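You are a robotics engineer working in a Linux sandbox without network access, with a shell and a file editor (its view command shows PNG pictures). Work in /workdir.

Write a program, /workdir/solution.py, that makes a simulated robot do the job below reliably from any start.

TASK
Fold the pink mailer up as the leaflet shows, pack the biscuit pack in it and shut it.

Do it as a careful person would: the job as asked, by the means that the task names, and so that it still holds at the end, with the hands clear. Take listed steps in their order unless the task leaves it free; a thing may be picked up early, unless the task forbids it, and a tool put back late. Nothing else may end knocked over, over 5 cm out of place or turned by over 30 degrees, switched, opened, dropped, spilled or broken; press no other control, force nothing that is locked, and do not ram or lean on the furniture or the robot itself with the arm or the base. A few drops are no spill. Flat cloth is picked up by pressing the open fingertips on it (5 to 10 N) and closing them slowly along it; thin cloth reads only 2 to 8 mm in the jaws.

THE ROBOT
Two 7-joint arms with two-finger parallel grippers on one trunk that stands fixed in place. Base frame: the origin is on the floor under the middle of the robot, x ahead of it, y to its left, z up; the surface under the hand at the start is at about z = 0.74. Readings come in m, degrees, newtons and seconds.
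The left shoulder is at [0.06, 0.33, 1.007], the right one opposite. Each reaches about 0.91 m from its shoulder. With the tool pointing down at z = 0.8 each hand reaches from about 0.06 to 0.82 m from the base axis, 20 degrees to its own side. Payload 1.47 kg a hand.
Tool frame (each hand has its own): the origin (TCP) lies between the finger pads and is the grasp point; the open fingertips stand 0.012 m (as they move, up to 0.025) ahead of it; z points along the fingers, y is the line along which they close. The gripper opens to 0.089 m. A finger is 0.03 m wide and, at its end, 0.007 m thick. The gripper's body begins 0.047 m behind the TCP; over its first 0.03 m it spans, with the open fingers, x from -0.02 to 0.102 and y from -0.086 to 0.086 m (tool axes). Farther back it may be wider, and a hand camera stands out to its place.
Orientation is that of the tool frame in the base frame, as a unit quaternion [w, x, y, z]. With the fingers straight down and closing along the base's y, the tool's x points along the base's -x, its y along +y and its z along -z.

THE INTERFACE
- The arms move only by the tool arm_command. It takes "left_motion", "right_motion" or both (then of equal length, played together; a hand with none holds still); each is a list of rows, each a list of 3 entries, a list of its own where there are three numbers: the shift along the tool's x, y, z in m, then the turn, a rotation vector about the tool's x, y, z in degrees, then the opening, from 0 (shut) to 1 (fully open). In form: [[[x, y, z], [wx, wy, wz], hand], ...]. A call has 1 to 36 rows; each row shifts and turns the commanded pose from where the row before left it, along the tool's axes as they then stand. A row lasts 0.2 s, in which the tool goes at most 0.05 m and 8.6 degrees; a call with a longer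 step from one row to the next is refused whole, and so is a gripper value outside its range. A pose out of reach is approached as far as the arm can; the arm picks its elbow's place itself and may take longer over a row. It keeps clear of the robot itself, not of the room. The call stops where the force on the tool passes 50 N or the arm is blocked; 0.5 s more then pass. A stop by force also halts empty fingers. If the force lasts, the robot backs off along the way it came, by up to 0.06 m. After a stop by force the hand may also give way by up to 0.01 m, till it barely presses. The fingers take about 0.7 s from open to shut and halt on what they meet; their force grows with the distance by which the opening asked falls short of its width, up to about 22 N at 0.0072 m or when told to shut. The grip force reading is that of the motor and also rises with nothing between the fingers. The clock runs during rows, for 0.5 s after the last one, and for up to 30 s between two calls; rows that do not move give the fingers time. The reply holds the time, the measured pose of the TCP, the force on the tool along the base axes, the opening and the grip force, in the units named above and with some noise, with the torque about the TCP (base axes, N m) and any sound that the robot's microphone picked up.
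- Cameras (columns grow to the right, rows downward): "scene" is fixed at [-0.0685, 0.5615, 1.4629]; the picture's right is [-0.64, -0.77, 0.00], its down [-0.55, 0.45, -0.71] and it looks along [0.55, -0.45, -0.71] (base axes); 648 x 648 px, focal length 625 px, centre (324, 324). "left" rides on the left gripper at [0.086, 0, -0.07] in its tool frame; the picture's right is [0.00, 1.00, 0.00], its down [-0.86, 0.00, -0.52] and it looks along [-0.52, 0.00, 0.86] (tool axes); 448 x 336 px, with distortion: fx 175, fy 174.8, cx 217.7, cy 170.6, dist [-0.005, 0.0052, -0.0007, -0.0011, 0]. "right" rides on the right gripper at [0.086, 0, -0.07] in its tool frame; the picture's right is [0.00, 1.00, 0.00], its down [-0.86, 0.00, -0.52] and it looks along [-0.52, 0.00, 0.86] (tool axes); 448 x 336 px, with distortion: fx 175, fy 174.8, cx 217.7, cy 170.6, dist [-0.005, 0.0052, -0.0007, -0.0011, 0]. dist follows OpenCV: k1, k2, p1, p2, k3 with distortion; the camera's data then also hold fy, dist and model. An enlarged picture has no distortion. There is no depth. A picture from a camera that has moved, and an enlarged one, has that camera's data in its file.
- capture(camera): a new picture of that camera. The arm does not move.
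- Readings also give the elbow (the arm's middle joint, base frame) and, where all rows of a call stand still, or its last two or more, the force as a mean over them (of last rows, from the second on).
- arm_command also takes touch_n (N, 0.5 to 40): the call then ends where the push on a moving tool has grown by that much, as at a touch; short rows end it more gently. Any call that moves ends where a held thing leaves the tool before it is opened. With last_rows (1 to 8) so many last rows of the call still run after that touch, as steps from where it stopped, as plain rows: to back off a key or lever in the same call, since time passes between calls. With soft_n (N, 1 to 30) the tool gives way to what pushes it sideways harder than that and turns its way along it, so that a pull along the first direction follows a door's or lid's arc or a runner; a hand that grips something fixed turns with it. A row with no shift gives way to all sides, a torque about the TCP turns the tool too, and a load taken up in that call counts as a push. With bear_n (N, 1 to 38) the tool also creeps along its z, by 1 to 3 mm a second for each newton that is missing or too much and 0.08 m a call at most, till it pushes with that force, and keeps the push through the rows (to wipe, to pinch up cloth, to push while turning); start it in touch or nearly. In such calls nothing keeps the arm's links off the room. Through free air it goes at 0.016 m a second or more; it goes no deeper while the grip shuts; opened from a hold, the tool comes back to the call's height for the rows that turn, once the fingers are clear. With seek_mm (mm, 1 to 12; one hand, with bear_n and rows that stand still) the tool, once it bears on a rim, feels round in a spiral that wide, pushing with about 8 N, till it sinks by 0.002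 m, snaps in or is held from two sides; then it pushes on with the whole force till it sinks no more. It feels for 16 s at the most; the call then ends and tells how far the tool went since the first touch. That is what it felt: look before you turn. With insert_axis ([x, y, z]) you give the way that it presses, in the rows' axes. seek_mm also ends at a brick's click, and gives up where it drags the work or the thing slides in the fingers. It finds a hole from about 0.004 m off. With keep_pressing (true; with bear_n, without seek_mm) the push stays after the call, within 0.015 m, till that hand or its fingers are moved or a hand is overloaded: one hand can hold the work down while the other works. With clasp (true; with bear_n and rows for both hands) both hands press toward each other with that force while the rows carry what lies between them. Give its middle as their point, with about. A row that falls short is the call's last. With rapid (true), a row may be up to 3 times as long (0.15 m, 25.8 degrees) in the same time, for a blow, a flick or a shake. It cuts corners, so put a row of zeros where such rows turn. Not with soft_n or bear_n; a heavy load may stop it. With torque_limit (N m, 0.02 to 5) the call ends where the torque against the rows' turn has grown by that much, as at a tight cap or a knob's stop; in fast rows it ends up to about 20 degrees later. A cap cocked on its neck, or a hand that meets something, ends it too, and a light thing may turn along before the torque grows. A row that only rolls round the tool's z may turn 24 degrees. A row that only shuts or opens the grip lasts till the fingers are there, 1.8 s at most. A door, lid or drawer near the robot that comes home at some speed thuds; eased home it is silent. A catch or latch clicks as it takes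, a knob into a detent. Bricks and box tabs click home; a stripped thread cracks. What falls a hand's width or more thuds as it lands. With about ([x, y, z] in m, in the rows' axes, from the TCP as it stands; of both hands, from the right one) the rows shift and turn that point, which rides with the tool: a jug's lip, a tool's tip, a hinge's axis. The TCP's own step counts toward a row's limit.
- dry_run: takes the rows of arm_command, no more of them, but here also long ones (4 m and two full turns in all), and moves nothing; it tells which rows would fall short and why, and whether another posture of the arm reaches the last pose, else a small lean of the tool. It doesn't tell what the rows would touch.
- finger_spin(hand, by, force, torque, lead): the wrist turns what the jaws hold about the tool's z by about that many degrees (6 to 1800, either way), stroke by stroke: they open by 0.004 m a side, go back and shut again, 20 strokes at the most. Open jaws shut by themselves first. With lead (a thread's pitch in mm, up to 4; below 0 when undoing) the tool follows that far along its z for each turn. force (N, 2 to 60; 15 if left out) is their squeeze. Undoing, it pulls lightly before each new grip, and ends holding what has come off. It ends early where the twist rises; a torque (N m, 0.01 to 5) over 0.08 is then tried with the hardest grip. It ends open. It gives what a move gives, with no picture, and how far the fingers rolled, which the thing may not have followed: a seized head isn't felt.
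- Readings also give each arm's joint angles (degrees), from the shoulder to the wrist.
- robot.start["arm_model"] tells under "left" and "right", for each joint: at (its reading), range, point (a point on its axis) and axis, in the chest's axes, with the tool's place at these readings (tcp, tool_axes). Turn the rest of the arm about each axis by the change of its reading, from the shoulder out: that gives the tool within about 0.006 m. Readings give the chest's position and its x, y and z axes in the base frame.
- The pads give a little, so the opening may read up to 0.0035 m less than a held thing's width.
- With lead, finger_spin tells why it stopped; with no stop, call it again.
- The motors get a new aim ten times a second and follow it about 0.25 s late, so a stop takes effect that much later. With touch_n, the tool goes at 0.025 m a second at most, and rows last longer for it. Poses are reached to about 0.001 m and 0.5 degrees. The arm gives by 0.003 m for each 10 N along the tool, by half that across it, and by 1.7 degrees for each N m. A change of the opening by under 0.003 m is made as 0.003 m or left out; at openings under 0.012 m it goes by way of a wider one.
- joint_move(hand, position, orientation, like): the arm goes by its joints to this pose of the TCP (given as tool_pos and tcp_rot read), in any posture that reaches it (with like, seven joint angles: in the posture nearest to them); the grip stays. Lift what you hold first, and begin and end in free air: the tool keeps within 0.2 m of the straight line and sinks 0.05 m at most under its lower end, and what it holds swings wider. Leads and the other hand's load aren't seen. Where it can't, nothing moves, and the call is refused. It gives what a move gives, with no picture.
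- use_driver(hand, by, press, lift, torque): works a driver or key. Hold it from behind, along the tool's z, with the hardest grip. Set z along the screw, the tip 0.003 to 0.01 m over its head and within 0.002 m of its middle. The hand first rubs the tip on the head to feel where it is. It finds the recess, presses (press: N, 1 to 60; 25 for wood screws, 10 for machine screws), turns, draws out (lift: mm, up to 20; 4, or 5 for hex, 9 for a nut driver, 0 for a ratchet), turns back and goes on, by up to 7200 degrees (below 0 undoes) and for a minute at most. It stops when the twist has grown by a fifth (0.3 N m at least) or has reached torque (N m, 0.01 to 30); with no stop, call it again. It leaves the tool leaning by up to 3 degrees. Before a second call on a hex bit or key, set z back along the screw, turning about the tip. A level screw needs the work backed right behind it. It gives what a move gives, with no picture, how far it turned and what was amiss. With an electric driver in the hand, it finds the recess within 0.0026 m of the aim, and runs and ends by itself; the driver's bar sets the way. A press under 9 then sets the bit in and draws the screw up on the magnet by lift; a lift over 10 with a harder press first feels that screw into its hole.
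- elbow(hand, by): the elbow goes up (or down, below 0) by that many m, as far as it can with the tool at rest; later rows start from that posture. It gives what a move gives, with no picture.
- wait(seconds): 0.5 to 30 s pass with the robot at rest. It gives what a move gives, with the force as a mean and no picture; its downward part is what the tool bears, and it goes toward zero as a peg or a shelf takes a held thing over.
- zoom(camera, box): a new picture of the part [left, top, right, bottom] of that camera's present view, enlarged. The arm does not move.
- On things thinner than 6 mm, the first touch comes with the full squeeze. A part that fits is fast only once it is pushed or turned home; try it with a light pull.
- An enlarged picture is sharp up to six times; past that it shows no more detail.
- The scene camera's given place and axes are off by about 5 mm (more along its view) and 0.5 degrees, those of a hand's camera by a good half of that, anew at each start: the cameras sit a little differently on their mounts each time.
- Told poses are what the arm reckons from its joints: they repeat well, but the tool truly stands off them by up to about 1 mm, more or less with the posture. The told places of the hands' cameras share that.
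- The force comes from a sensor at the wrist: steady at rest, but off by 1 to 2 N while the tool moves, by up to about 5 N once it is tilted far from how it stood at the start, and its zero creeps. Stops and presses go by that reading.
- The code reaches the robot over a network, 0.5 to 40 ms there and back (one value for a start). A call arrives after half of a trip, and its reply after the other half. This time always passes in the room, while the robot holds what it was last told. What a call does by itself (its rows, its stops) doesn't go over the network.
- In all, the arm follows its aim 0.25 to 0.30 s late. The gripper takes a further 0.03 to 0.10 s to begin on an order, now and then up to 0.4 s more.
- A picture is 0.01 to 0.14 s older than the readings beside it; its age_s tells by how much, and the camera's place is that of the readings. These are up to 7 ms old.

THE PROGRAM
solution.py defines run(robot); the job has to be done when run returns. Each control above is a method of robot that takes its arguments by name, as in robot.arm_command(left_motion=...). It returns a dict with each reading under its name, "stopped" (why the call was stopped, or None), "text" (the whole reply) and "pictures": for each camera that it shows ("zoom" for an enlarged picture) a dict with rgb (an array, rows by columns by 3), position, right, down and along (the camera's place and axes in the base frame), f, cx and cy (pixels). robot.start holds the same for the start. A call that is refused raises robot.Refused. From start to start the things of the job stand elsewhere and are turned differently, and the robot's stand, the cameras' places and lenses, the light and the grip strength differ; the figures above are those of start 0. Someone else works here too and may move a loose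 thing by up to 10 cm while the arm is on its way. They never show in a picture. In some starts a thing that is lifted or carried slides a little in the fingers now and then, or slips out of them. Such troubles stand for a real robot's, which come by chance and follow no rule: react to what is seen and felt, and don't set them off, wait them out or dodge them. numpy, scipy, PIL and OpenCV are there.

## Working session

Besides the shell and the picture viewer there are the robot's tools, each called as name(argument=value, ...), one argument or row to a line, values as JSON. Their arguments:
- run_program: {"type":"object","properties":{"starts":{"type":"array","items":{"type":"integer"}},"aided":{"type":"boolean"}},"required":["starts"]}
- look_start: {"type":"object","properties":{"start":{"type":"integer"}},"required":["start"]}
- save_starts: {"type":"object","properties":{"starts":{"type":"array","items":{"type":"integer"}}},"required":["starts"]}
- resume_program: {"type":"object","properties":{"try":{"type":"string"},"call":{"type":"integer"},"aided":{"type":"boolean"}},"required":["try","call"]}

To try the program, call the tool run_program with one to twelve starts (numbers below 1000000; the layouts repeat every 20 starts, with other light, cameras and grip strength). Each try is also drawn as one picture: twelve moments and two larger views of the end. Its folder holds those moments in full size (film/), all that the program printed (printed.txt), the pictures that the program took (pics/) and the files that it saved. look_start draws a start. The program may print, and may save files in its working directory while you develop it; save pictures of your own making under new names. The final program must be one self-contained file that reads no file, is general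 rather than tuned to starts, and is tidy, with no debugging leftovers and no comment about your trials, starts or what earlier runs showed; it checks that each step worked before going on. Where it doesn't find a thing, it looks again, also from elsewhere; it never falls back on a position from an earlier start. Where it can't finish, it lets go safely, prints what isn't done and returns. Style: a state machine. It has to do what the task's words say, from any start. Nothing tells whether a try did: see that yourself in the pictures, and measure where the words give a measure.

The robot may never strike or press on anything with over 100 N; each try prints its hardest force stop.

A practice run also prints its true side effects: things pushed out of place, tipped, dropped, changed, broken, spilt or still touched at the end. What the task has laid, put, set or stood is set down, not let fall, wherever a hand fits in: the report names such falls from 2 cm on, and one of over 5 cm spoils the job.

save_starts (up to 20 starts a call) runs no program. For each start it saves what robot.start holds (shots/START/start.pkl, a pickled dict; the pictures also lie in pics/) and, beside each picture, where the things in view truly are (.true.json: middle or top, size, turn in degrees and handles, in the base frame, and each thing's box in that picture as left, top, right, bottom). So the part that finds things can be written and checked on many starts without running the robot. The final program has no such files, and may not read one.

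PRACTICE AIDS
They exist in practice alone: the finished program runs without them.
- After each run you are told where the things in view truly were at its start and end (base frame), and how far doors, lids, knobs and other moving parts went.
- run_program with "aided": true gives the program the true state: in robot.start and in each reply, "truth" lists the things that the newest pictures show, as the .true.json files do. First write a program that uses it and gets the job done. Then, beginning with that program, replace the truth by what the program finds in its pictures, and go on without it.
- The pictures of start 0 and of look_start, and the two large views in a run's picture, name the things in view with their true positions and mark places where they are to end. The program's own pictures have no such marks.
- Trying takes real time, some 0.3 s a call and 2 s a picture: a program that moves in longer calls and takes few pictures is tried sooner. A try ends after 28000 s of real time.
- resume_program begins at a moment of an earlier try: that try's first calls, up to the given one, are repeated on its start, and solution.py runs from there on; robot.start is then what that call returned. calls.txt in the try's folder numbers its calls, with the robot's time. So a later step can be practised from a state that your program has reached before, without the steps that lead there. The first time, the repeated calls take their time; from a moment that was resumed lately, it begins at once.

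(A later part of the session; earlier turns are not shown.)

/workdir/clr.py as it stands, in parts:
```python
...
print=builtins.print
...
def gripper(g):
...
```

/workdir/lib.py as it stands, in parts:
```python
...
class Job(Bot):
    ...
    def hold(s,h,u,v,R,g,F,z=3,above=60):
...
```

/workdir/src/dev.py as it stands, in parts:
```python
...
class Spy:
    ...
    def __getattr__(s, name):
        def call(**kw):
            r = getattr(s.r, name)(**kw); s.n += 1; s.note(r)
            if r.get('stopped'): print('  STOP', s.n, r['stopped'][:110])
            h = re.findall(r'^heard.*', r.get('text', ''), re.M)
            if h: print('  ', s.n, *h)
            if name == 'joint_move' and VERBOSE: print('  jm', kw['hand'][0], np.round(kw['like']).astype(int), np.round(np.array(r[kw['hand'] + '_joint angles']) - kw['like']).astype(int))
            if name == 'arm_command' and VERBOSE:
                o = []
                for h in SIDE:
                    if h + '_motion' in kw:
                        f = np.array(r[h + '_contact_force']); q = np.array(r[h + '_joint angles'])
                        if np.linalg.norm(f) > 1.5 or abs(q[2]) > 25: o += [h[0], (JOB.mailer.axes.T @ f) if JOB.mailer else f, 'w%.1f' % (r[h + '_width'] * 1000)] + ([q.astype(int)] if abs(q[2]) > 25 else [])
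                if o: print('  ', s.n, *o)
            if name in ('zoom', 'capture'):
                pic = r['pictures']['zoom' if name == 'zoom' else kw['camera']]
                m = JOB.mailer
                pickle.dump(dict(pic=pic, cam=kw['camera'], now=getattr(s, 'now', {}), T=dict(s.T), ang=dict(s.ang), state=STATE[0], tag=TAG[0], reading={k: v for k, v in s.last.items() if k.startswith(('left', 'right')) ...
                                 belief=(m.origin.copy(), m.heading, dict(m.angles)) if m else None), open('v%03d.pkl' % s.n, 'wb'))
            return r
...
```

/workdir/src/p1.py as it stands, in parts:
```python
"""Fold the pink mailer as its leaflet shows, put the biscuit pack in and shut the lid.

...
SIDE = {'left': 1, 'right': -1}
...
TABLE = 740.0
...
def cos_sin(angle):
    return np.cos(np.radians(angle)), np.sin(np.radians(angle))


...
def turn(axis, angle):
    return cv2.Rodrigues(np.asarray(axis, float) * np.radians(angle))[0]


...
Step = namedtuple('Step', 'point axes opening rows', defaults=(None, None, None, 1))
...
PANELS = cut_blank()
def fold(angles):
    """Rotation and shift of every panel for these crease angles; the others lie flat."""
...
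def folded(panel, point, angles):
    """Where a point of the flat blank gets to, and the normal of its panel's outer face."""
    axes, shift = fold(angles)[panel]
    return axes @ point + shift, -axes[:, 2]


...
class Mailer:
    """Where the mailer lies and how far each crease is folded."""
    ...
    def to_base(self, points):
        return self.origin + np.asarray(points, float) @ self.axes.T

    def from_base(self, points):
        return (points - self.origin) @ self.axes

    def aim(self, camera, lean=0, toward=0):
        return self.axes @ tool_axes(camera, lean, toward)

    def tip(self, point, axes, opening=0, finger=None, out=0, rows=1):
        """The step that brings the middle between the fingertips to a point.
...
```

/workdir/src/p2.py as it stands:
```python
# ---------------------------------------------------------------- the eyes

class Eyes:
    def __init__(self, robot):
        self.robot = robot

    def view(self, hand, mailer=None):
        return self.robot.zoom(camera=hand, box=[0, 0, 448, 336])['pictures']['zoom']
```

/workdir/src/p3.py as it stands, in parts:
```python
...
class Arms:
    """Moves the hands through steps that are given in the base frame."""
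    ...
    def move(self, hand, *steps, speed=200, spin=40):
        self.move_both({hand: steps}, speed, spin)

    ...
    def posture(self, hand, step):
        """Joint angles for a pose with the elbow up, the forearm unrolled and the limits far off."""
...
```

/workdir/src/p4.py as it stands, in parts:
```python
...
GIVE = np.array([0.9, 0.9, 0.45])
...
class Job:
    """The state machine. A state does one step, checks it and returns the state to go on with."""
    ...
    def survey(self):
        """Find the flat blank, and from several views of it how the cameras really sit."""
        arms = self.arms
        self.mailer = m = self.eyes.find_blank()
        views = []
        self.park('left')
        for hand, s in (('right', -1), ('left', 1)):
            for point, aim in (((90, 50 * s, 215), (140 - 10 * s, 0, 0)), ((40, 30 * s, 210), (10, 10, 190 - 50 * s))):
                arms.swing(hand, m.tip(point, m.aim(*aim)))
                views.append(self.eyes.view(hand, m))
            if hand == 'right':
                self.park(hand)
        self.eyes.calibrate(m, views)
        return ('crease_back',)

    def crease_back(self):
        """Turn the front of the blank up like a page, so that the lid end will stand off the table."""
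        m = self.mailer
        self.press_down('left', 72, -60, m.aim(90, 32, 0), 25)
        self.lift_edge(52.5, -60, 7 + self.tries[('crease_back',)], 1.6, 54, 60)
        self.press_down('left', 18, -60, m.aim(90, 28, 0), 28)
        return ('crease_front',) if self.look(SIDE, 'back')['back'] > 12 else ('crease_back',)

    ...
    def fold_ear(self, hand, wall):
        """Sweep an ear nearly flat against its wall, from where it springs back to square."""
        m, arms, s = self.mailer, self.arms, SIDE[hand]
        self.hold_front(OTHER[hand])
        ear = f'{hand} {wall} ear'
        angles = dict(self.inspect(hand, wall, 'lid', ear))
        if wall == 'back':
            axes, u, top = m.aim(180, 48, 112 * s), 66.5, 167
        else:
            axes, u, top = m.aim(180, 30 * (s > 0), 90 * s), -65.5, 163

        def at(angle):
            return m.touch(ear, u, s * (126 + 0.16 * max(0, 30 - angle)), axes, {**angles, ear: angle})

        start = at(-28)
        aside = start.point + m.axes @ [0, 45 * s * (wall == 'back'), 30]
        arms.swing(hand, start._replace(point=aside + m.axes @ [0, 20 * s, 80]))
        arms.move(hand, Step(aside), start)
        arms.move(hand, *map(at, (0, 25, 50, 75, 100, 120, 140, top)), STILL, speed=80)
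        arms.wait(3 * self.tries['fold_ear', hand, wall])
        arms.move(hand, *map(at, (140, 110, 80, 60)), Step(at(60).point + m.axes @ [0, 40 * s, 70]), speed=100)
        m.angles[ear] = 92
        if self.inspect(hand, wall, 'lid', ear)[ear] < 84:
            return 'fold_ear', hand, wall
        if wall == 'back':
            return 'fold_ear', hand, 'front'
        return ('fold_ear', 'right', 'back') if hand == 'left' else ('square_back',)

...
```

```bash
cd /workdir && cat > fake.py <<'EOF'
"""offline kinematic run of the job: arm-arm clearance, joint margins"""
import sys,pickle,numpy as np
exec(open('src/p1.py').read()+open('src/p2.py').read()+open('src/p3.py').read()+open('src/p4.py').read())
from scipy.spatial import cKDTree
import clr
np.set_printoptions(precision=0,suppress=True,linewidth=200)
POSES=pickle.load(open('poses.pkl','rb'))
def segd(P,a,b):
    d=b-a; t=np.clip((P-a)@d/(d@d),0,1); return np.linalg.norm(P-a-t[:,None]*d,axis=1)
def chain(arms,h,q):
    m=arms.model[h]; R=np.eye(3); t=np.zeros(3); pts=[]; axs=[]
    for pt,ax,a0,a in zip(m['point'],m['axis'],m['at'],q):
        pts.append(R@pt+t); axs.append(R@ax); Q=turn(ax,a-a0); t=t+R@(np.array(pt)-Q@pt); R=R@Q
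    C=arms.chest_axes
    return arms.chest+np.array(pts)@C.T*1000,np.array(axs)@C.T,arms.chest+C@(R@m['tcp']+t)*1000,C@R@np.transpose(m['tool_axes'])
def follow(arms,h,q,step,n=8):
    lo,hi=np.transpose(arms.model[h]['range']); q=np.array(q,float)
    for k in range(n):
        pts,axs,p,R=chain(arms,h,q)
        e=np.r_[step.point-p,300*Rotation.from_matrix(step.axes@R.T).as_rotvec()]
        if np.linalg.norm(e)<.3: break
        J=np.vstack([np.cross(axs,p-pts).T,300*axs.T])[:,[0,1,3,4,5,6]]
        d=np.degrees(J.T@np.linalg.solve(J@J.T+25*np.eye(6),e))
        q[[0,1,3,4,5,6]]+=np.clip(d,-20,20); q=np.clip(q,lo,hi)
    return q,np.linalg.norm(e)
from functools import lru_cache
@lru_cache(None)
def grip(g): return {n:p[::3] for n,p in clr.gripper(g).items()}
def body(arms,h,q,step):
    pts,axs,_,_=chain(arms,h,q); p,R,g=step[:3]
    e2=pts[4]-axs[4]*((pts[4]-pts[3])@axs[4]); fl=p-R[:,2]*180
    caps=[(pts[1],pts[3],60),(pts[3],e2,55),(e2,pts[4]+(e2-pts[4])*.45,52),(e2,pts[4],45),(pts[4],fl-R[:,2]*50,42),(fl-R[:,2]*30,fl-R[:,2]*105,42)]
    return {n:x@R.T+p for n,x in grip(round(g*5)/5).items()},caps
def gap(A,B):
    (A,ca),(B,cb)=A,B; o=[]
    a=np.vstack(list(A.values())); b=np.vstack(list(B.values()))
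    na=np.concatenate([[n]*len(p) for n,p in A.items()]); nb=np.concatenate([[n]*len(p) for n,p in B.items()])
    if np.linalg.norm(a.mean(0)-b.mean(0))<330:
        d,i=cKDTree(a).query(b,distance_upper_bound=80); k=d.argmin()
        if np.isfinite(d[k]): o.append((d[k],'l.'+na[i[k]],'r.'+nb[k]))
    for k,(p,q,r) in enumerate(ca):
        d=segd(b,p,q); o.append((d.min()-r-10,'l.arm%d'%k,'r.'+nb[d.argmin()]))
        for j,(c,d,r2) in enumerate(cb): o.append((segd(c+np.linspace(0,1,20)[:,None]*(d-c),p,q).min()-r-r2-10,'l.arm%d'%k,'r.arm%d'%j))
    for k,(p,q,r) in enumerate(cb):
        d=segd(a,p,q); o.append((d.min()-r-10,'l.'+na[d.argmin()],'r.arm%d'%k))
    return min(o)
class FakeRobot:
    Refused=KeyError
    def __init__(s,k): s.start=pickle.load(open(f'shots/{k}/start.pkl','rb'))
def setup(k):
    a=Arms(FakeRobot(k)); x,y,h=POSES[k][:3]
    return a,Mailer(x*1000,y*1000,np.degrees(h))
def pair(a,L,R):
    q={h:a.posture(h,s) for h,s in(('left',L),('right',R))}
    return gap(body(a,'left',q['left'],L),body(a,'right',q['right'],R)),q
EOF
cat > t.py <<'EOF'
from fake import *
def lifter(m,v,ang,hinge=52.5,lean=5,to=180):
    c,s=cos_sin(ang); L=hinge+105.2
    return m.tip(np.array([hinge,v,0])+L*np.array([-c,0,s]),m.aim(90,lean,to),.5,180)
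for k in (19,0,6,13,12,1,8):
    a,m=setup(k)
    for ang in (0,40,54):
        g,q=pair(a,m.tip((72,-60,10),m.aim(90,32,0)),lifter(m,-60,ang))
        print(k,ang,'%.0f %s %s'%g,q['left'],q['right'])
print(a.model['left']['range'])
EOF
python t.py
```

```text
19 0 68 l.arm0 r.arm5 [ 21.  37.   0.  99.  10.  75. 103.] [ 65.  27.  -0. 117.  -8.  34. -15.]
19 40 0 l.arm2 r.arm5 [ 21.  37.   0.  99.  10.  75. 103.] [ 61.  18.  -0. 111.  -6.  48. -21.]
19 54 -24 l.arm2 r.arm5 [ 21.  37.   0.  99.  10.  75. 103.] [ 59.  19.  -0. 106.  -5.  53. -24.]
0 0 56 l.arm0 r.arm5 [ 25.  34.   0. 103.   8.  74. 101.] [ 67.  27.  -0. 117.  -8.  35.  -6.]
0 40 -5 l.arm2 r.arm5 [ 25.  34.   0. 103.   8.  74. 101.] [ 64.  18.  -0. 112.  -6.  49. -12.]
0 54 -32 l.arm2 r.arm5 [ 25.  34.   0. 103.   8.  74. 101.] [ 61.  17.  -0. 108.  -6.  53. -16.]
6 0 94 l.arm0 r.arm5 [ 28.  27.   0. 116.  15.  67. 107.] [ 72.  18.  -0. 132. -10.  29.  -9.]
6 40 39 l.arm2 r.arm5 [ 28.  27.   0. 116.  15.  67. 107.] [ 68.   7.  -0. 127.  -7.  45. -16.]
6 54 13 l.arm2 r.arm5 [ 28.  27.   0. 116.  15.  67. 107.] [ 65.   6.  -0. 123.  -6.  49. -20.]
13 0 62 l.arm0 r.arm5 [ 22.  28.   0. 114.  10.  69. 102.] [ 71.  27.  -0. 118.  -8.  34.  -9.]
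13 40 18 l.arm2 r.arm5 [ 22.  28.   0. 114.  10.  69. 102.] [ 67.  17.  -0. 113.  -6.  48. -16.]
13 54 -12 l.arm2 r.arm5 [ 22.  28.   0. 114.  10.  69. 102.] [ 64.  17.  -0. 109.  -6.  53. -19.]
12 0 57 l.arm0 r.arm5 [ 29.  28.   0. 113.  10.  69. 102.] [ 72.  24.  -0. 123.  -9.  33.   1.]
12 40 14 l.arm2 r.arm5 [ 29.  28.   0. 113.  10.  69. 102.] [ 68.  13.  -0. 119.  -7.  48.  -6.]
12 54 -16 l.arm2 r.arm5 [ 29.  28.   0. 113.  10.  69. 102.] [ 65.  12.  -0. 116.  -6.  52.  -9.]
1 0 123 l.arm2 r.arm5 [ 12.  37.   1.  99.  20.  71. 118.] [ 55.  23.  -0. 126.  -5.  27. -58.]
1 40 72 l.arm2 r.arm5 [ 12.  37.   1.  99.  20.  71. 118.] [ 53.  16.  -0. 115.  -3.  44. -61.]
1 54 51 l.arm2 r.arm5 [ 12.  37.   1.  99.  20.  71. 118.] [ 52.  18.  -0. 107.  -3.  50. -63.]
8 0 111 l.arm2 r.arm5 [ 38.  38.   1.  97.  18.  73. 115.] [ 64.   4.  -0. 153. -13.  21. -11.]
8 40 57 l.arm2 r.arm5 [ 38.  38.   1.  97.  18.  73. 115.] [ 60. -11.   0. 147.  -7.  42. -22.]
8 54 38 l.arm2 r.arm5 [ 38.  38.   1.  97.  18.  73. 115.] [ 56. -11.   0. 143.  -6.  46. -26.]
[[-175.0, 175.0], [-116.0, 118.0], [-175.0, 175.0], [-3.0, 181.0], [-175.0, 175.0], [-95.0, 178.0], [-175.0, 175.0]]
```

```bash
cd /workdir && python - <<'EOF'
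import json
for k in (0,4,6):
    t=json.load(open(f'shots/{k}/pics/000_scene.true.json')) if __import__('os').path.exists(f'shots/{k}/pics/000_scene.true.json') else None
    if t is None:
        import os; print(os.listdir(f'shots/{k}'),os.listdir(f'shots/{k}/pics'))
    else:
        t=t['things'] if isinstance(t,dict) else t
        for x in t:
            if 'mailer ' not in x['name']: print(k,x)
EOF
cat >> fake.py <<'EOF'

def cardcloud(m):
    T=fold(m.angles); out=[]; names=[]
    for n,p in PANELS.items():
        if n not in _cp:
            poly=np.array(p.outline,np.float32); lo,hi=poly.min(0),poly.max(0)
            G=np.stack(np.meshgrid(*[np.linspace(a,b,int((b-a)/5)+2) for a,b in zip(lo,hi)]),-1).reshape(-1,2)
            _cp[n]=np.array([[*g,1.5] for g in G if cv2.pointPolygonTest(poly,(float(g[0]),float(g[1])),True)>-.1])
        out.append(m.to_base(_cp[n]@T[n][0].T+T[n][1])); names+=[n]*len(_cp[n])
    return np.vstack(out),names
_cp={}
class FakeArms(Arms):
    heard=property(lambda s:'click',lambda s,v:None)
    def begin(s,job,k):
        s.job=job; s.k=k; s.q={h:np.array(s.reading[h+'_joint angles'],float) for h in SIDE}; s.B={}; s.log={}; s.rows=0
        for h in SIDE: s.B[h]=body(s,h,s.q[h],s.goal[h])
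    def force(s,h): return np.zeros(3)
    def width(s,h): return 3 if 'front' in str(s.job.holding.get(h,[''])[0]) else 9.5 if h in s.job.holding else 50
    def wait(s,t): s.rows+=5*t
    def rec(s,kind,val,what):
        key=(s.job.now,kind)
        if key not in s.log or val<s.log[key][0]: s.log[key]=(val,what)
    def check(s,h,step,tag,card=False):
        s.B[h]=body(s,h,s.q[h],step); g=gap(s.B['left'],s.B['right']); s.rec('arms',g[0],f'{g[1]}/{g[2]} {tag}')
        lo,hi=np.transpose(s.model[h]['range']); d=np.minimum(s.q[h]-lo,hi-s.q[h]); s.rec('joint',d.min(),f'{h[0]}.q{d.argmin()+1} {tag}')
        P=np.vstack(list(s.B[h][0].values())); names=np.concatenate([[n]*len(p) for n,p in s.B[h][0].items()])
        m0=s.job.m0; U=m0.from_base(P); d=np.where((np.abs(U[:,1])<260)&(U[:,2]<285),(298+U[:,2]*.75-U[:,0])*.8,99); s.rec('leaflet',d.min(),f'{h[0]} {tag}')
        s.rec('wall',min(P[:,1].min(),*[min(a[1],b[1])-r for a,b,r in s.B[h][1][1:]])+490,f'{h[0]} {tag}')
        z=P[names!='finger',2].min()-TABLE; s.rec('table',z+15,f'{h[0]} {tag}')
        if card and s.job.mailer:
            C,n=cardcloud(s.job.mailer); d,i=cKDTree(C).query(P,distance_upper_bound=60); j=d.argmin()
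            if np.isfinite(d[j]): s.rec('swing',d[j],f'{h[0]}.{names[j]}/{n[i[j]]} {tag}')
    def where(s):
        f=sys._getframe()
        while f and f.f_code.co_name not in dir(Job): f=f.f_back
        o=[]
        while f and f.f_code.co_name!='run':
            if f.f_code.co_name in dir(Job): o.append(f'{f.f_code.co_name}:{f.f_lineno-OFF}')
            f=f.f_back
        return '<'.join(o[:2])
    def play(s,tracks):
        n=len(next(iter(tracks.values()))); w=s.where(); s.rows+=n+4
        for i in range(n):
            for h,t in tracks.items():
                s.goal[h]=t[i]
                if i%3==0 or i==n-1:
                    s.q[h],e=follow(s,h,s.q[h],t[i]); s.rec('reach',30-30*e,f'{h[0]} {w}'); s.check(h,t[i],w)
    def check_reached(s,h): pass
    def swing(s,h,step):
        q=s.posture(h,step); q0=s.q[h]; w='SW '+s.where(); s.rows+=14
        for t in np.linspace(0,1,10)[1:]:
            s.q[h]=q0+(q-q0)*t; _,_,p,R=chain(s,h,s.q[h]); s.check(h,Step(p,R,s.goal[h].opening),w+' %.1f'%t,True)
        s.rec('reach',30-30*np.linalg.norm(p-step.point),f'{h[0]} {w}')
        s.goal[h]=Step(step.point,step.axes,step.opening)
OFF=sum(len(open(f'src/p{i}.py').readlines()) for i in (1,2,3))
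class FakeEyes:
    def __init__(s,job,k): s.job=job; s.k=k
    def find_blank(s): return Mailer(*s.job.m0.origin[:2],s.job.m0.heading)
    def view(s,*a): pass
    def calibrate(s,*a): pass
    def measure(s,m,hands,creases):
        if s.job.now[0]=='crease_back': m.angles['back']=19
        if s.job.now[0]=='crease_front': m.angles['front']=15
        if s.job.now[0]=='square_back': m.angles['back']+=0 if m.angles['back']==80 else 80-m.angles['back']; m.angles['back']+=8*(s.job.looked); s.job.looked=1
    def find_pack(s,*a):
        import json,glob
        for f in glob.glob(f'shots/{s.k}/pics/*.true.json'):
            t=json.load(open(f)); t=t['things'] if isinstance(t,dict) else t
            for x in t:
                if x['name']=='biscuit pack': return np.array(x['centre'])*1000,x['yaw']
class FakeJob(Job):
    def __init__(s,k):
        s.robot=FakeRobot(k); s.arms=FakeArms(s.robot); s.eyes=FakeEyes(s,k); s.mailer=None; s.holding={}; s.tries=Counter(); s.looked=0
        x,y,h=POSES[k][:3]; s.m0=Mailer(x*1000,y*1000,np.degrees(h)); s.arms.begin(s,k)
    def press_down(s,*a):
        try: Job.press_down(s,*a)
        except Setback: pass
    def engage(s,edge,axes,force):
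        s.arms.move('right',s.mailer.tip((*edge,0),axes,.5,180)); return .8*force,0
    def go(s,until=None):
        state=('survey',)
        while state and state[0]!=until:
            s.now=state; s.tries[state]+=1
            if s.tries[state]>1: print('repeat',state); break
            state=getattr(s,state[0])(*state[1:])
        return s.arms.log
def report(starts,until=None,lim=dict(arms=35,joint=15,leaflet=20,wall=30,table=25,swing=25,reach=0)):
    from multiprocessing import Pool
    with Pool(2) as p: logs=p.starmap(_go,[(k,until) for k in starts])
    keys=list(dict.fromkeys(k for l in logs for k in l))
    for key in keys:
        bad=sorted((l[key][0],k,l[key][1]) for k,l in zip(starts,logs) if key in l and l[key][0]<lim[key[1]])
        if bad: print(' '.join(key[0]),'|',key[1],'%.0f'%bad[0][0],'s%d'%bad[0][1],bad[0][2],'| also',' '.join('%d:%.0f'%(k,v) for v,k,_ in bad[1:6]))
def _go(k,until): return FakeJob(k).go(until)
EOF
cat > t.py <<'EOF'
from fake import *
report([0,1,6,8,12,13,16,19])
EOF
time python t.py
```

```text
0 {'name': 'pink mailer', 'centre': [0.37, 0.193, 0.741], 'size': [0.186, 0.105, 0.003], 'yaw': -100.0, 'tilt': 0, 'foot_top_z': [0.74, 0.743], 'box': [257, 349, 389, 448]}
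0 {'name': 'biscuit pack', 'centre': [0.523, -0.147, 0.75], 'size': [0.13, 0.05, 0.021], 'yaw': 0.0, 'tilt': 0, 'foot_top_z': [0.74, 0.761], 'box': [385, 224, 454, 276]}
4 {'name': 'pink mailer', 'centre': [0.387, 0.172, 0.741], 'size': [0.186, 0.105, 0.003], 'yaw': -93.0, 'tilt': 0, 'foot_top_z': [0.74, 0.743], 'box': [198, 388, 348, 478]}
4 {'name': 'biscuit pack', 'centre': [0.534, -0.123, 0.75], 'size': [0.13, 0.05, 0.021], 'yaw': -159.0, 'tilt': 0, 'foot_top_z': [0.74, 0.761], 'box': [487, 394, 528, 465]}
6 {'name': 'pink mailer', 'centre': [0.301, 0.161, 0.741], 'size': [0.186, 0.105, 0.003], 'yaw': -91.0, 'tilt': 0, 'foot_top_z': [0.74, 0.743], 'box': [238, 348, 374, 480]}
6 {'name': 'biscuit pack', 'centre': [0.439, -0.167, 0.75], 'size': [0.13, 0.05, 0.021], 'yaw': 147.0, 'tilt': 0, 'foot_top_z': [0.74, 0.761], 'box': [374, 172, 419, 254]}multiprocessing.pool.RemoteTraceback: 
"""
Traceback (most recent call last):
  File "/workdir/fake.py", line 149, in _go
    def _go(k,until): return FakeJob(k).go(until)
                             ~~~~~~~^^^
  File "/workdir/fake.py", line 128, in __init__
    s.robot=FakeRobot(k); s.arms=FakeArms(s.robot); s.eyes=FakeEyes(s,k); s.mailer=None; s.holding={}; s.tries=Counter(); s.looked=0
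                                 ~~~~~~~~^^^^^^^^^
  File "<string>", line 181, in __init__
  File "/workdir/fake.py", line 73, in width
    def width(s,h): return 3 if 'front' in str(s.job.holding.get(h,[''])[0]) else 9.5 if h in s.job.holding else 50
                                               ^^^^^
AttributeError: 'FakeArms' object has no attribute 'job'
"""

The above exception was the direct cause of the following exception:

Traceback (most recent call last):
  File "/workdir/t.py", line 2, in <module>
    report([0,1,6,8,12,13,16,19])
    ~~~~~~^^^^^^^^^^^^^^^^^^^^^^^
  File "/workdir/fake.py", line 144, in report
    with Pool(2) as p: logs=p.starmap(_go,[(k,until) for k in starts])
                            ~~~~~~~~~^^^^^^^^^^^^^^^^^^^^^^^^^^^^^^^^^
AttributeError: 'FakeArms' object has no attribute 'job'

real	0m0.412s
user	0m0.532s
sys	0m0.080s
```

```bash
cd /workdir && python - <<'EOF'
s=open('fake.py').read()
s=s.replace("    def width(s,h): return 3 if","    def width(s,h): return 88.8 if not hasattr(s,'job') else 3 if")
open('fake.py','w').write(s)
EOF
export OMP_NUM_THREADS=1 OPENBLAS_NUM_THREADS=1; time python t.py
```

```text
survey | joint 9 s1 l.q7 SW survey:205 1.0 | also 8:14
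survey | wall -25 s8 r SW survey:205 0.1 | also 
crease_back | arms -40 s0 l.arm2/r.arm5 lift_edge:190<crease_back:216 | also 19:-28 12:-26 13:-21 16:-20 6:6
crease_back | table 3 s0 l press_down:91<press_down:-174 | also 1:3 6:3 8:3 12:3 13:3
crease_front | arms -20 s0 l.arm2/r.arm5 lift_edge:190<crease_front:224 | also 19:-14 16:-14 12:-9 13:-5 6:2
crease_front | table 6 s0 l press_down:91<press_down:-174 | also 1:6 6:6 8:6 12:6 13:6
fold_front | arms 2 s12 l.body/r.cam fold_front:241 | also 16:3 0:3 13:4 19:4 6:7
fold_back | arms -20 s0 l.arm3/r.cam SW press_down:78<press_down:-174 0.2 | also 13:-15 12:-9
fold_back | joint 1 s8 r.q7 press_down:91<press_down:-174 | also 6:7 16:8
fold_back | table 4 s0 r press_down:91<press_down:-174 | also 1:4 6:4 8:4 12:4 13:4
carry | joint 5 s8 r.q7 let_go:67<pinch:99 | also 6:10 16:11
carry | table 13 s0 r let_go:67<pinch:99 | also 1:13 6:13 8:13 13:13 16:13
carry | swing 0 s0 r.knuckle/right wing SW pinch:102<hold_front:119 0.4 | also 13:0 12:0 8:19 19:20 6:20
fold_ear right back | swing 3 s6 r.finger/right wing SW fold_ear:311 0.6 | also 0:5 16:5 13:5 1:5 19:5
raise_side right | arms 13 s0 l.box/r.knuckle raise_side:373 | also 1:13 6:13 8:13 12:13 13:13
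raise_side left | arms 15 s0 l.knuckle/r.body raise_side:373 | also 1:15 6:15 8:15 12:15 13:15
roll_side left | joint 12 s6 l.q7 roll_side:397 | also 13:12 0:12 19:12 1:12 8:12
shut | arms 4 s6 l.body/r.cam SW shut:509 0.3 | also 8:4 16:4 12:4 19:4 1:4
shut | joint 13 s6 l.q7 shut:506 | also 13:14 0:14 1:14 19:14 8:14
shut | swing 13 s6 r.finger/lid SW shut:509 0.8 | also 8:14 16:14 12:14 19:14 0:14
press_lid | joint 14 s6 l.q7 press_lid:525 | also 13:15 0:15 1:15 19:15 8:15
real	0m52.307s
user	1m43.507s
sys	0m0.096s
```

```bash
cd /workdir && python - <<'EOF'
s=open('fake.py').read()
s=s.replace("""        try: Job.press_down(s,*a)
        except Setback: pass""","""        s.arms.fake=[0,a[-1]]
        Job.press_down(s,*a); s.arms.fake=[]""")
s=s.replace("def force(s,h): return np.zeros(3)","def force(s,h): return Z*(s.fake.pop(0) if getattr(s,'fake',0) else 0)")
open('fake.py','w').write(s)
EOF
cat > t.py <<'EOF'
from fake import *
def lifter(m,v,ang,hinge=52.5,lean=5,to=180):
    c,s=cos_sin(ang); L=hinge+105.2
    return m.tip(np.array([hinge,v,0])+L*np.array([-c,0,s]),m.aim(90,lean,to),.5,180)
S=[setup(k) for k in (0,12,16,6,1,8)]
def ev(hold,lifts,angs):
    worst=(99,); cw=(99,); jm=99
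    for (a,m),ls in zip(S,lifts):
        L=m.tip(hold[0],m.aim(*hold[1])); q=a.posture('left',L); B=body(a,'left',q,L)
        lo,hi=np.transpose(a.model['left']['range']); jm=min(jm,np.minimum(q-lo,hi-q).min())
        for R in ls: worst=min(worst,gap(B,R))
    P=np.vstack([p for n,p in B[0].items() if n!='finger'])
    for an in angs:
        m.angles=an; C,n=cardcloud(m); d,i=cKDTree(C).query(P); cw=min(cw,(d.min(),n[i[d.argmin()]]))
    print(hold,'gap %.0f %s %s'%worst,'card %.0f %s'%cw,'jm %.0f'%jm)
def rb(v,hinge,angs):
    return [[body(a,'right',a.posture('right',s),s) for s in (lifter(m,v,t,hinge) for t in angs)] for a,m in S]
for v in (-60,-35):
    ls=rb(v,52.5,(35,54))
    for to,lean in ((45,32),(45,45),(65,32),(65,45),(90,32),(90,45)):
        ev(((72,v,3),(to-90,lean,to)),ls,[{}])
for v in (-60,):
    ls=rb(v,-52.5,(0,45))
    for to,lean in ((45,32),(45,45),(65,32),(65,45),(90,32),(90,45)):
        ev(((18,v,3),(to-90,lean,to)),ls,[{'back':22}])
EOF
export OMP_NUM_THREADS=1 OPENBLAS_NUM_THREADS=1; time python t.py
```

```text
((72, -60, 3), (-45, 32, 45)) gap 6 l.arm2 r.arm5 card 26 lid jm 48
((72, -60, 3), (-45, 45, 45)) gap 36 l.arm2 r.arm5 card 9 lid jm 55
((72, -60, 3), (-25, 32, 65)) gap 12 l.arm2 r.arm5 card 26 back jm 39
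((72, -60, 3), (-25, 45, 65)) gap 46 l.arm2 r.arm5 card 9 lid jm 44
((72, -60, 3), (0, 32, 90)) gap -26 l.arm3 r.cam card 26 back jm 31
((72, -60, 3), (0, 45, 90)) gap 2 l.arm3 r.cam card 9 back jm 31
((72, -35, 3), (-45, 32, 45)) gap -2 l.arm2 r.arm5 card 26 lid jm 46
((72, -35, 3), (-45, 45, 45)) gap 27 l.arm2 r.arm5 card 9 lid jm 54
((72, -35, 3), (-25, 32, 65)) gap 4 l.arm2 r.arm5 card 26 back jm 38
((72, -35, 3), (-25, 45, 65)) gap 39 l.arm2 r.arm5 card 9 lid jm 43
((72, -35, 3), (0, 32, 90)) gap -24 l.arm3 r.cam card 26 back jm 29
((72, -35, 3), (0, 45, 90)) gap 1 l.arm3 r.cam card 9 back jm 30
((18, -60, 3), (-45, 32, 45)) gap 23 l.body r.knuckle card 16 back jm 37
((18, -60, 3), (-45, 45, 45)) gap 40 l.body r.knuckle card 1 back jm 44
((18, -60, 3), (-25, 32, 65)) gap 16 l.body r.knuckle card 23 back jm 30
((18, -60, 3), (-25, 45, 65)) gap 34 l.body r.knuckle card 7 back jm 34
((18, -60, 3), (0, 32, 90)) gap 7 l.body r.knuckle card 26 base jm 22
((18, -60, 3), (0, 45, 90)) gap 23 l.body r.knuckle card 9 base jm 27
real	0m26.955s
user	0m26.873s
sys	0m0.056s
```

```bash
cd /workdir && cat > t.py <<'EOF'
from fake import *
def lifter(m,v,ang,hinge=52.5,lean=5,to=180):
    c,s=cos_sin(ang); L=hinge+105.2
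    return m.tip(np.array([hinge,v,0])+L*np.array([-c,0,s]),m.aim(90,lean,to),.5,180)
S=[setup(k) for k in (0,12,16,6,1,8)]
def ev(hold,lifts,angs,sw=0):
    worst=(99,); cw=(99,); jm=99
    for (a,m),ls in zip(S,lifts):
        L=m.tip(hold[0],m.aim(*hold[1])); q=a.posture('left',L); q[2]=sw; q,e=follow(a,'left',q,L,30); B=body(a,'left',q,L)
        lo,hi=np.transpose(a.model['left']['range']); jm=min(jm,np.minimum(q-lo,hi-q).min())
        for R in ls: worst=min(worst,gap(B,R))
    P=np.vstack([p for n,p in B[0].items() if n!='finger'])
    for an in angs:
        m.angles=an; C,n=cardcloud(m); d,i=cKDTree(C).query(P); cw=min(cw,(d.min(),n[i[d.argmin()]]))
    print(hold,sw,'gap %.0f %s %s'%worst,'card %.0f %s'%cw,'jm %.0f'%jm,q)
def rb(v,hinge,angs):
    return [[body(a,'right',a.posture('right',s),s) for s in (lifter(m,v,t,hinge) for t in angs)] for a,m in S]
ls=rb(-68,52.5,(35,54))
for sw in (-30,0,30):
    for to,lean in ((0,32),(55,40),):
        ev(((72,-58,3),(to-90 if to else 90,lean,to)),ls,[{}],sw)
ls=rb(-68,-52.5,(0,45))
for u in (18,10):
  for to,lean in ((45,36),(55,40),(65,42)):
    ev(((u,-56,3),(to-90,lean,to)),ls,[{'back':22}])
def ff(m,angle,v):
    point, normal = folded('front', (-105.2 + 13 * (angle >= 85), v, 0), {'front': angle})
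    point = point - 13 * Z * (angle < 85) - 4 * GIVE * normal
    return m.tip(np.maximum(point, [-np.inf, -np.inf, 2]), m.aim(90,5,180), 0.5, 180)
ls=[[body(a,'right',a.posture('right',s),s) for s in (ff(m,t,-68) for t in (90,130,155))] for a,m in S]
for u,v in ((24,62),(24,75)):
  for to,lean in ((45,36),(55,40),(65,42),(90,40)):
    ev(((u,v,3),(to-90,lean,to)),ls,[{'back':22,'front':f} for f in(90,130,155)])
EOF
export OMP_NUM_THREADS=1 OPENBLAS_NUM_THREADS=1; time python t.py
```

```text
((72, -58, 3), (90, 32, 0)) -30 gap -83 l.arm2 r.arm5 card 26 lid jm 66 [ 63.  44. -30.  95.  37.  79. 103.]
((72, -58, 3), (-35, 40, 55)) -30 gap -24 l.arm2 r.arm5 card 16 lid jm 48 [ 58.  31. -30. 120.  66.  63. -56.]
((72, -58, 3), (90, 32, 0)) 0 gap -26 l.arm2 r.arm5 card 26 lid jm 58 [ 38.  39.   0.  97.  18.  72. 115.]
((72, -58, 3), (-35, 40, 55)) 0 gap 38 l.arm2 r.arm5 card 16 lid jm 47 [ 31.  27.   0. 122.  54.  52. -50.]
((72, -58, 3), (90, 32, 0)) 30 gap 37 l.arm2 r.arm5 card 26 lid jm 44 [ 14.  43.  30.  98.  -1.  70. 128.]
((72, -58, 3), (-35, 40, 55)) 30 gap 62 l.arm3 r.cam card 16 lid jm 46 [  3.  31.  30. 124.  38.  43. -40.]
((18, -56, 3), (-45, 36, 45)) 0 gap 34 l.body r.knuckle card 10 back jm 39 [ 36.  22.   0. 128.  49.  50. -51.]
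((18, -56, 3), (-35, 40, 55)) 0 gap 36 l.body r.knuckle card 9 back jm 36 [ 35.  21.   0. 132.  59.  48. -53.]
((18, -56, 3), (-25, 42, 65)) 0 gap 36 l.body r.knuckle card 10 back jm 32 [ 35.  19.   0. 137.  70.  45. -55.]
((10, -56, 3), (-45, 36, 45)) 0 gap 26 l.knuckle r.knuckle card 13 back jm 38 [ 37.  22.   0. 130.  49.  49. -52.]
((10, -56, 3), (-35, 40, 55)) 0 gap 30 l.knuckle r.knuckle card 12 back jm 35 [ 35.  20.   0. 134.  60.  48. -54.]
((10, -56, 3), (-25, 42, 65)) 0 gap 31 l.body r.knuckle card 13 base jm 31 [ 36.  18.   0. 138.  71.  45. -55.]
((24, 62, 3), (-45, 36, 45)) 0 gap 39 l.knuckle r.cam card 8 left back ear jm 37 [ 21.  17.   0. 136.  40.  53. -60.]
((24, 62, 3), (-35, 40, 55)) 0 gap 45 l.knuckle r.cam card 7 left back ear jm 36 [ 18.  16.   0. 139.  49.  53. -61.]
((24, 62, 3), (-25, 42, 65)) 0 gap 47 l.knuckle r.cam card 8 left back ear jm 32 [ 17.  15.   0. 143.  58.  51. -62.]
((24, 62, 3), (0, 40, 90)) 0 gap 43 l.knuckle r.cam card 16 left outer jm 20 [ 22.   7.   0. 155.  85.  38. -60.]
((24, 75, 3), (-45, 36, 45)) 0 gap 48 l.knuckle r.cam card 8 left back ear jm 37 [ 19.  16.   0. 137.  39.  54. -61.]
((24, 75, 3), (-35, 40, 55)) 0 gap 54 l.knuckle r.cam card 7 left back ear jm 36 [ 16.  16.   0. 140.  48.  53. -62.]
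((24, 75, 3), (-25, 42, 65)) 0 gap 57 l.knuckle r.cam card 10 left back ear jm 32 [ 15.  14.   0. 144.  56.  51. -62.]
((24, 75, 3), (0, 40, 90)) 0 gap 54 l.knuckle r.cam card 16 left top jm 20 [ 19.   6.   0. 155.  82.  39. -61.]
real	0m31.101s
user	0m30.995s
sys	0m0.068s
```

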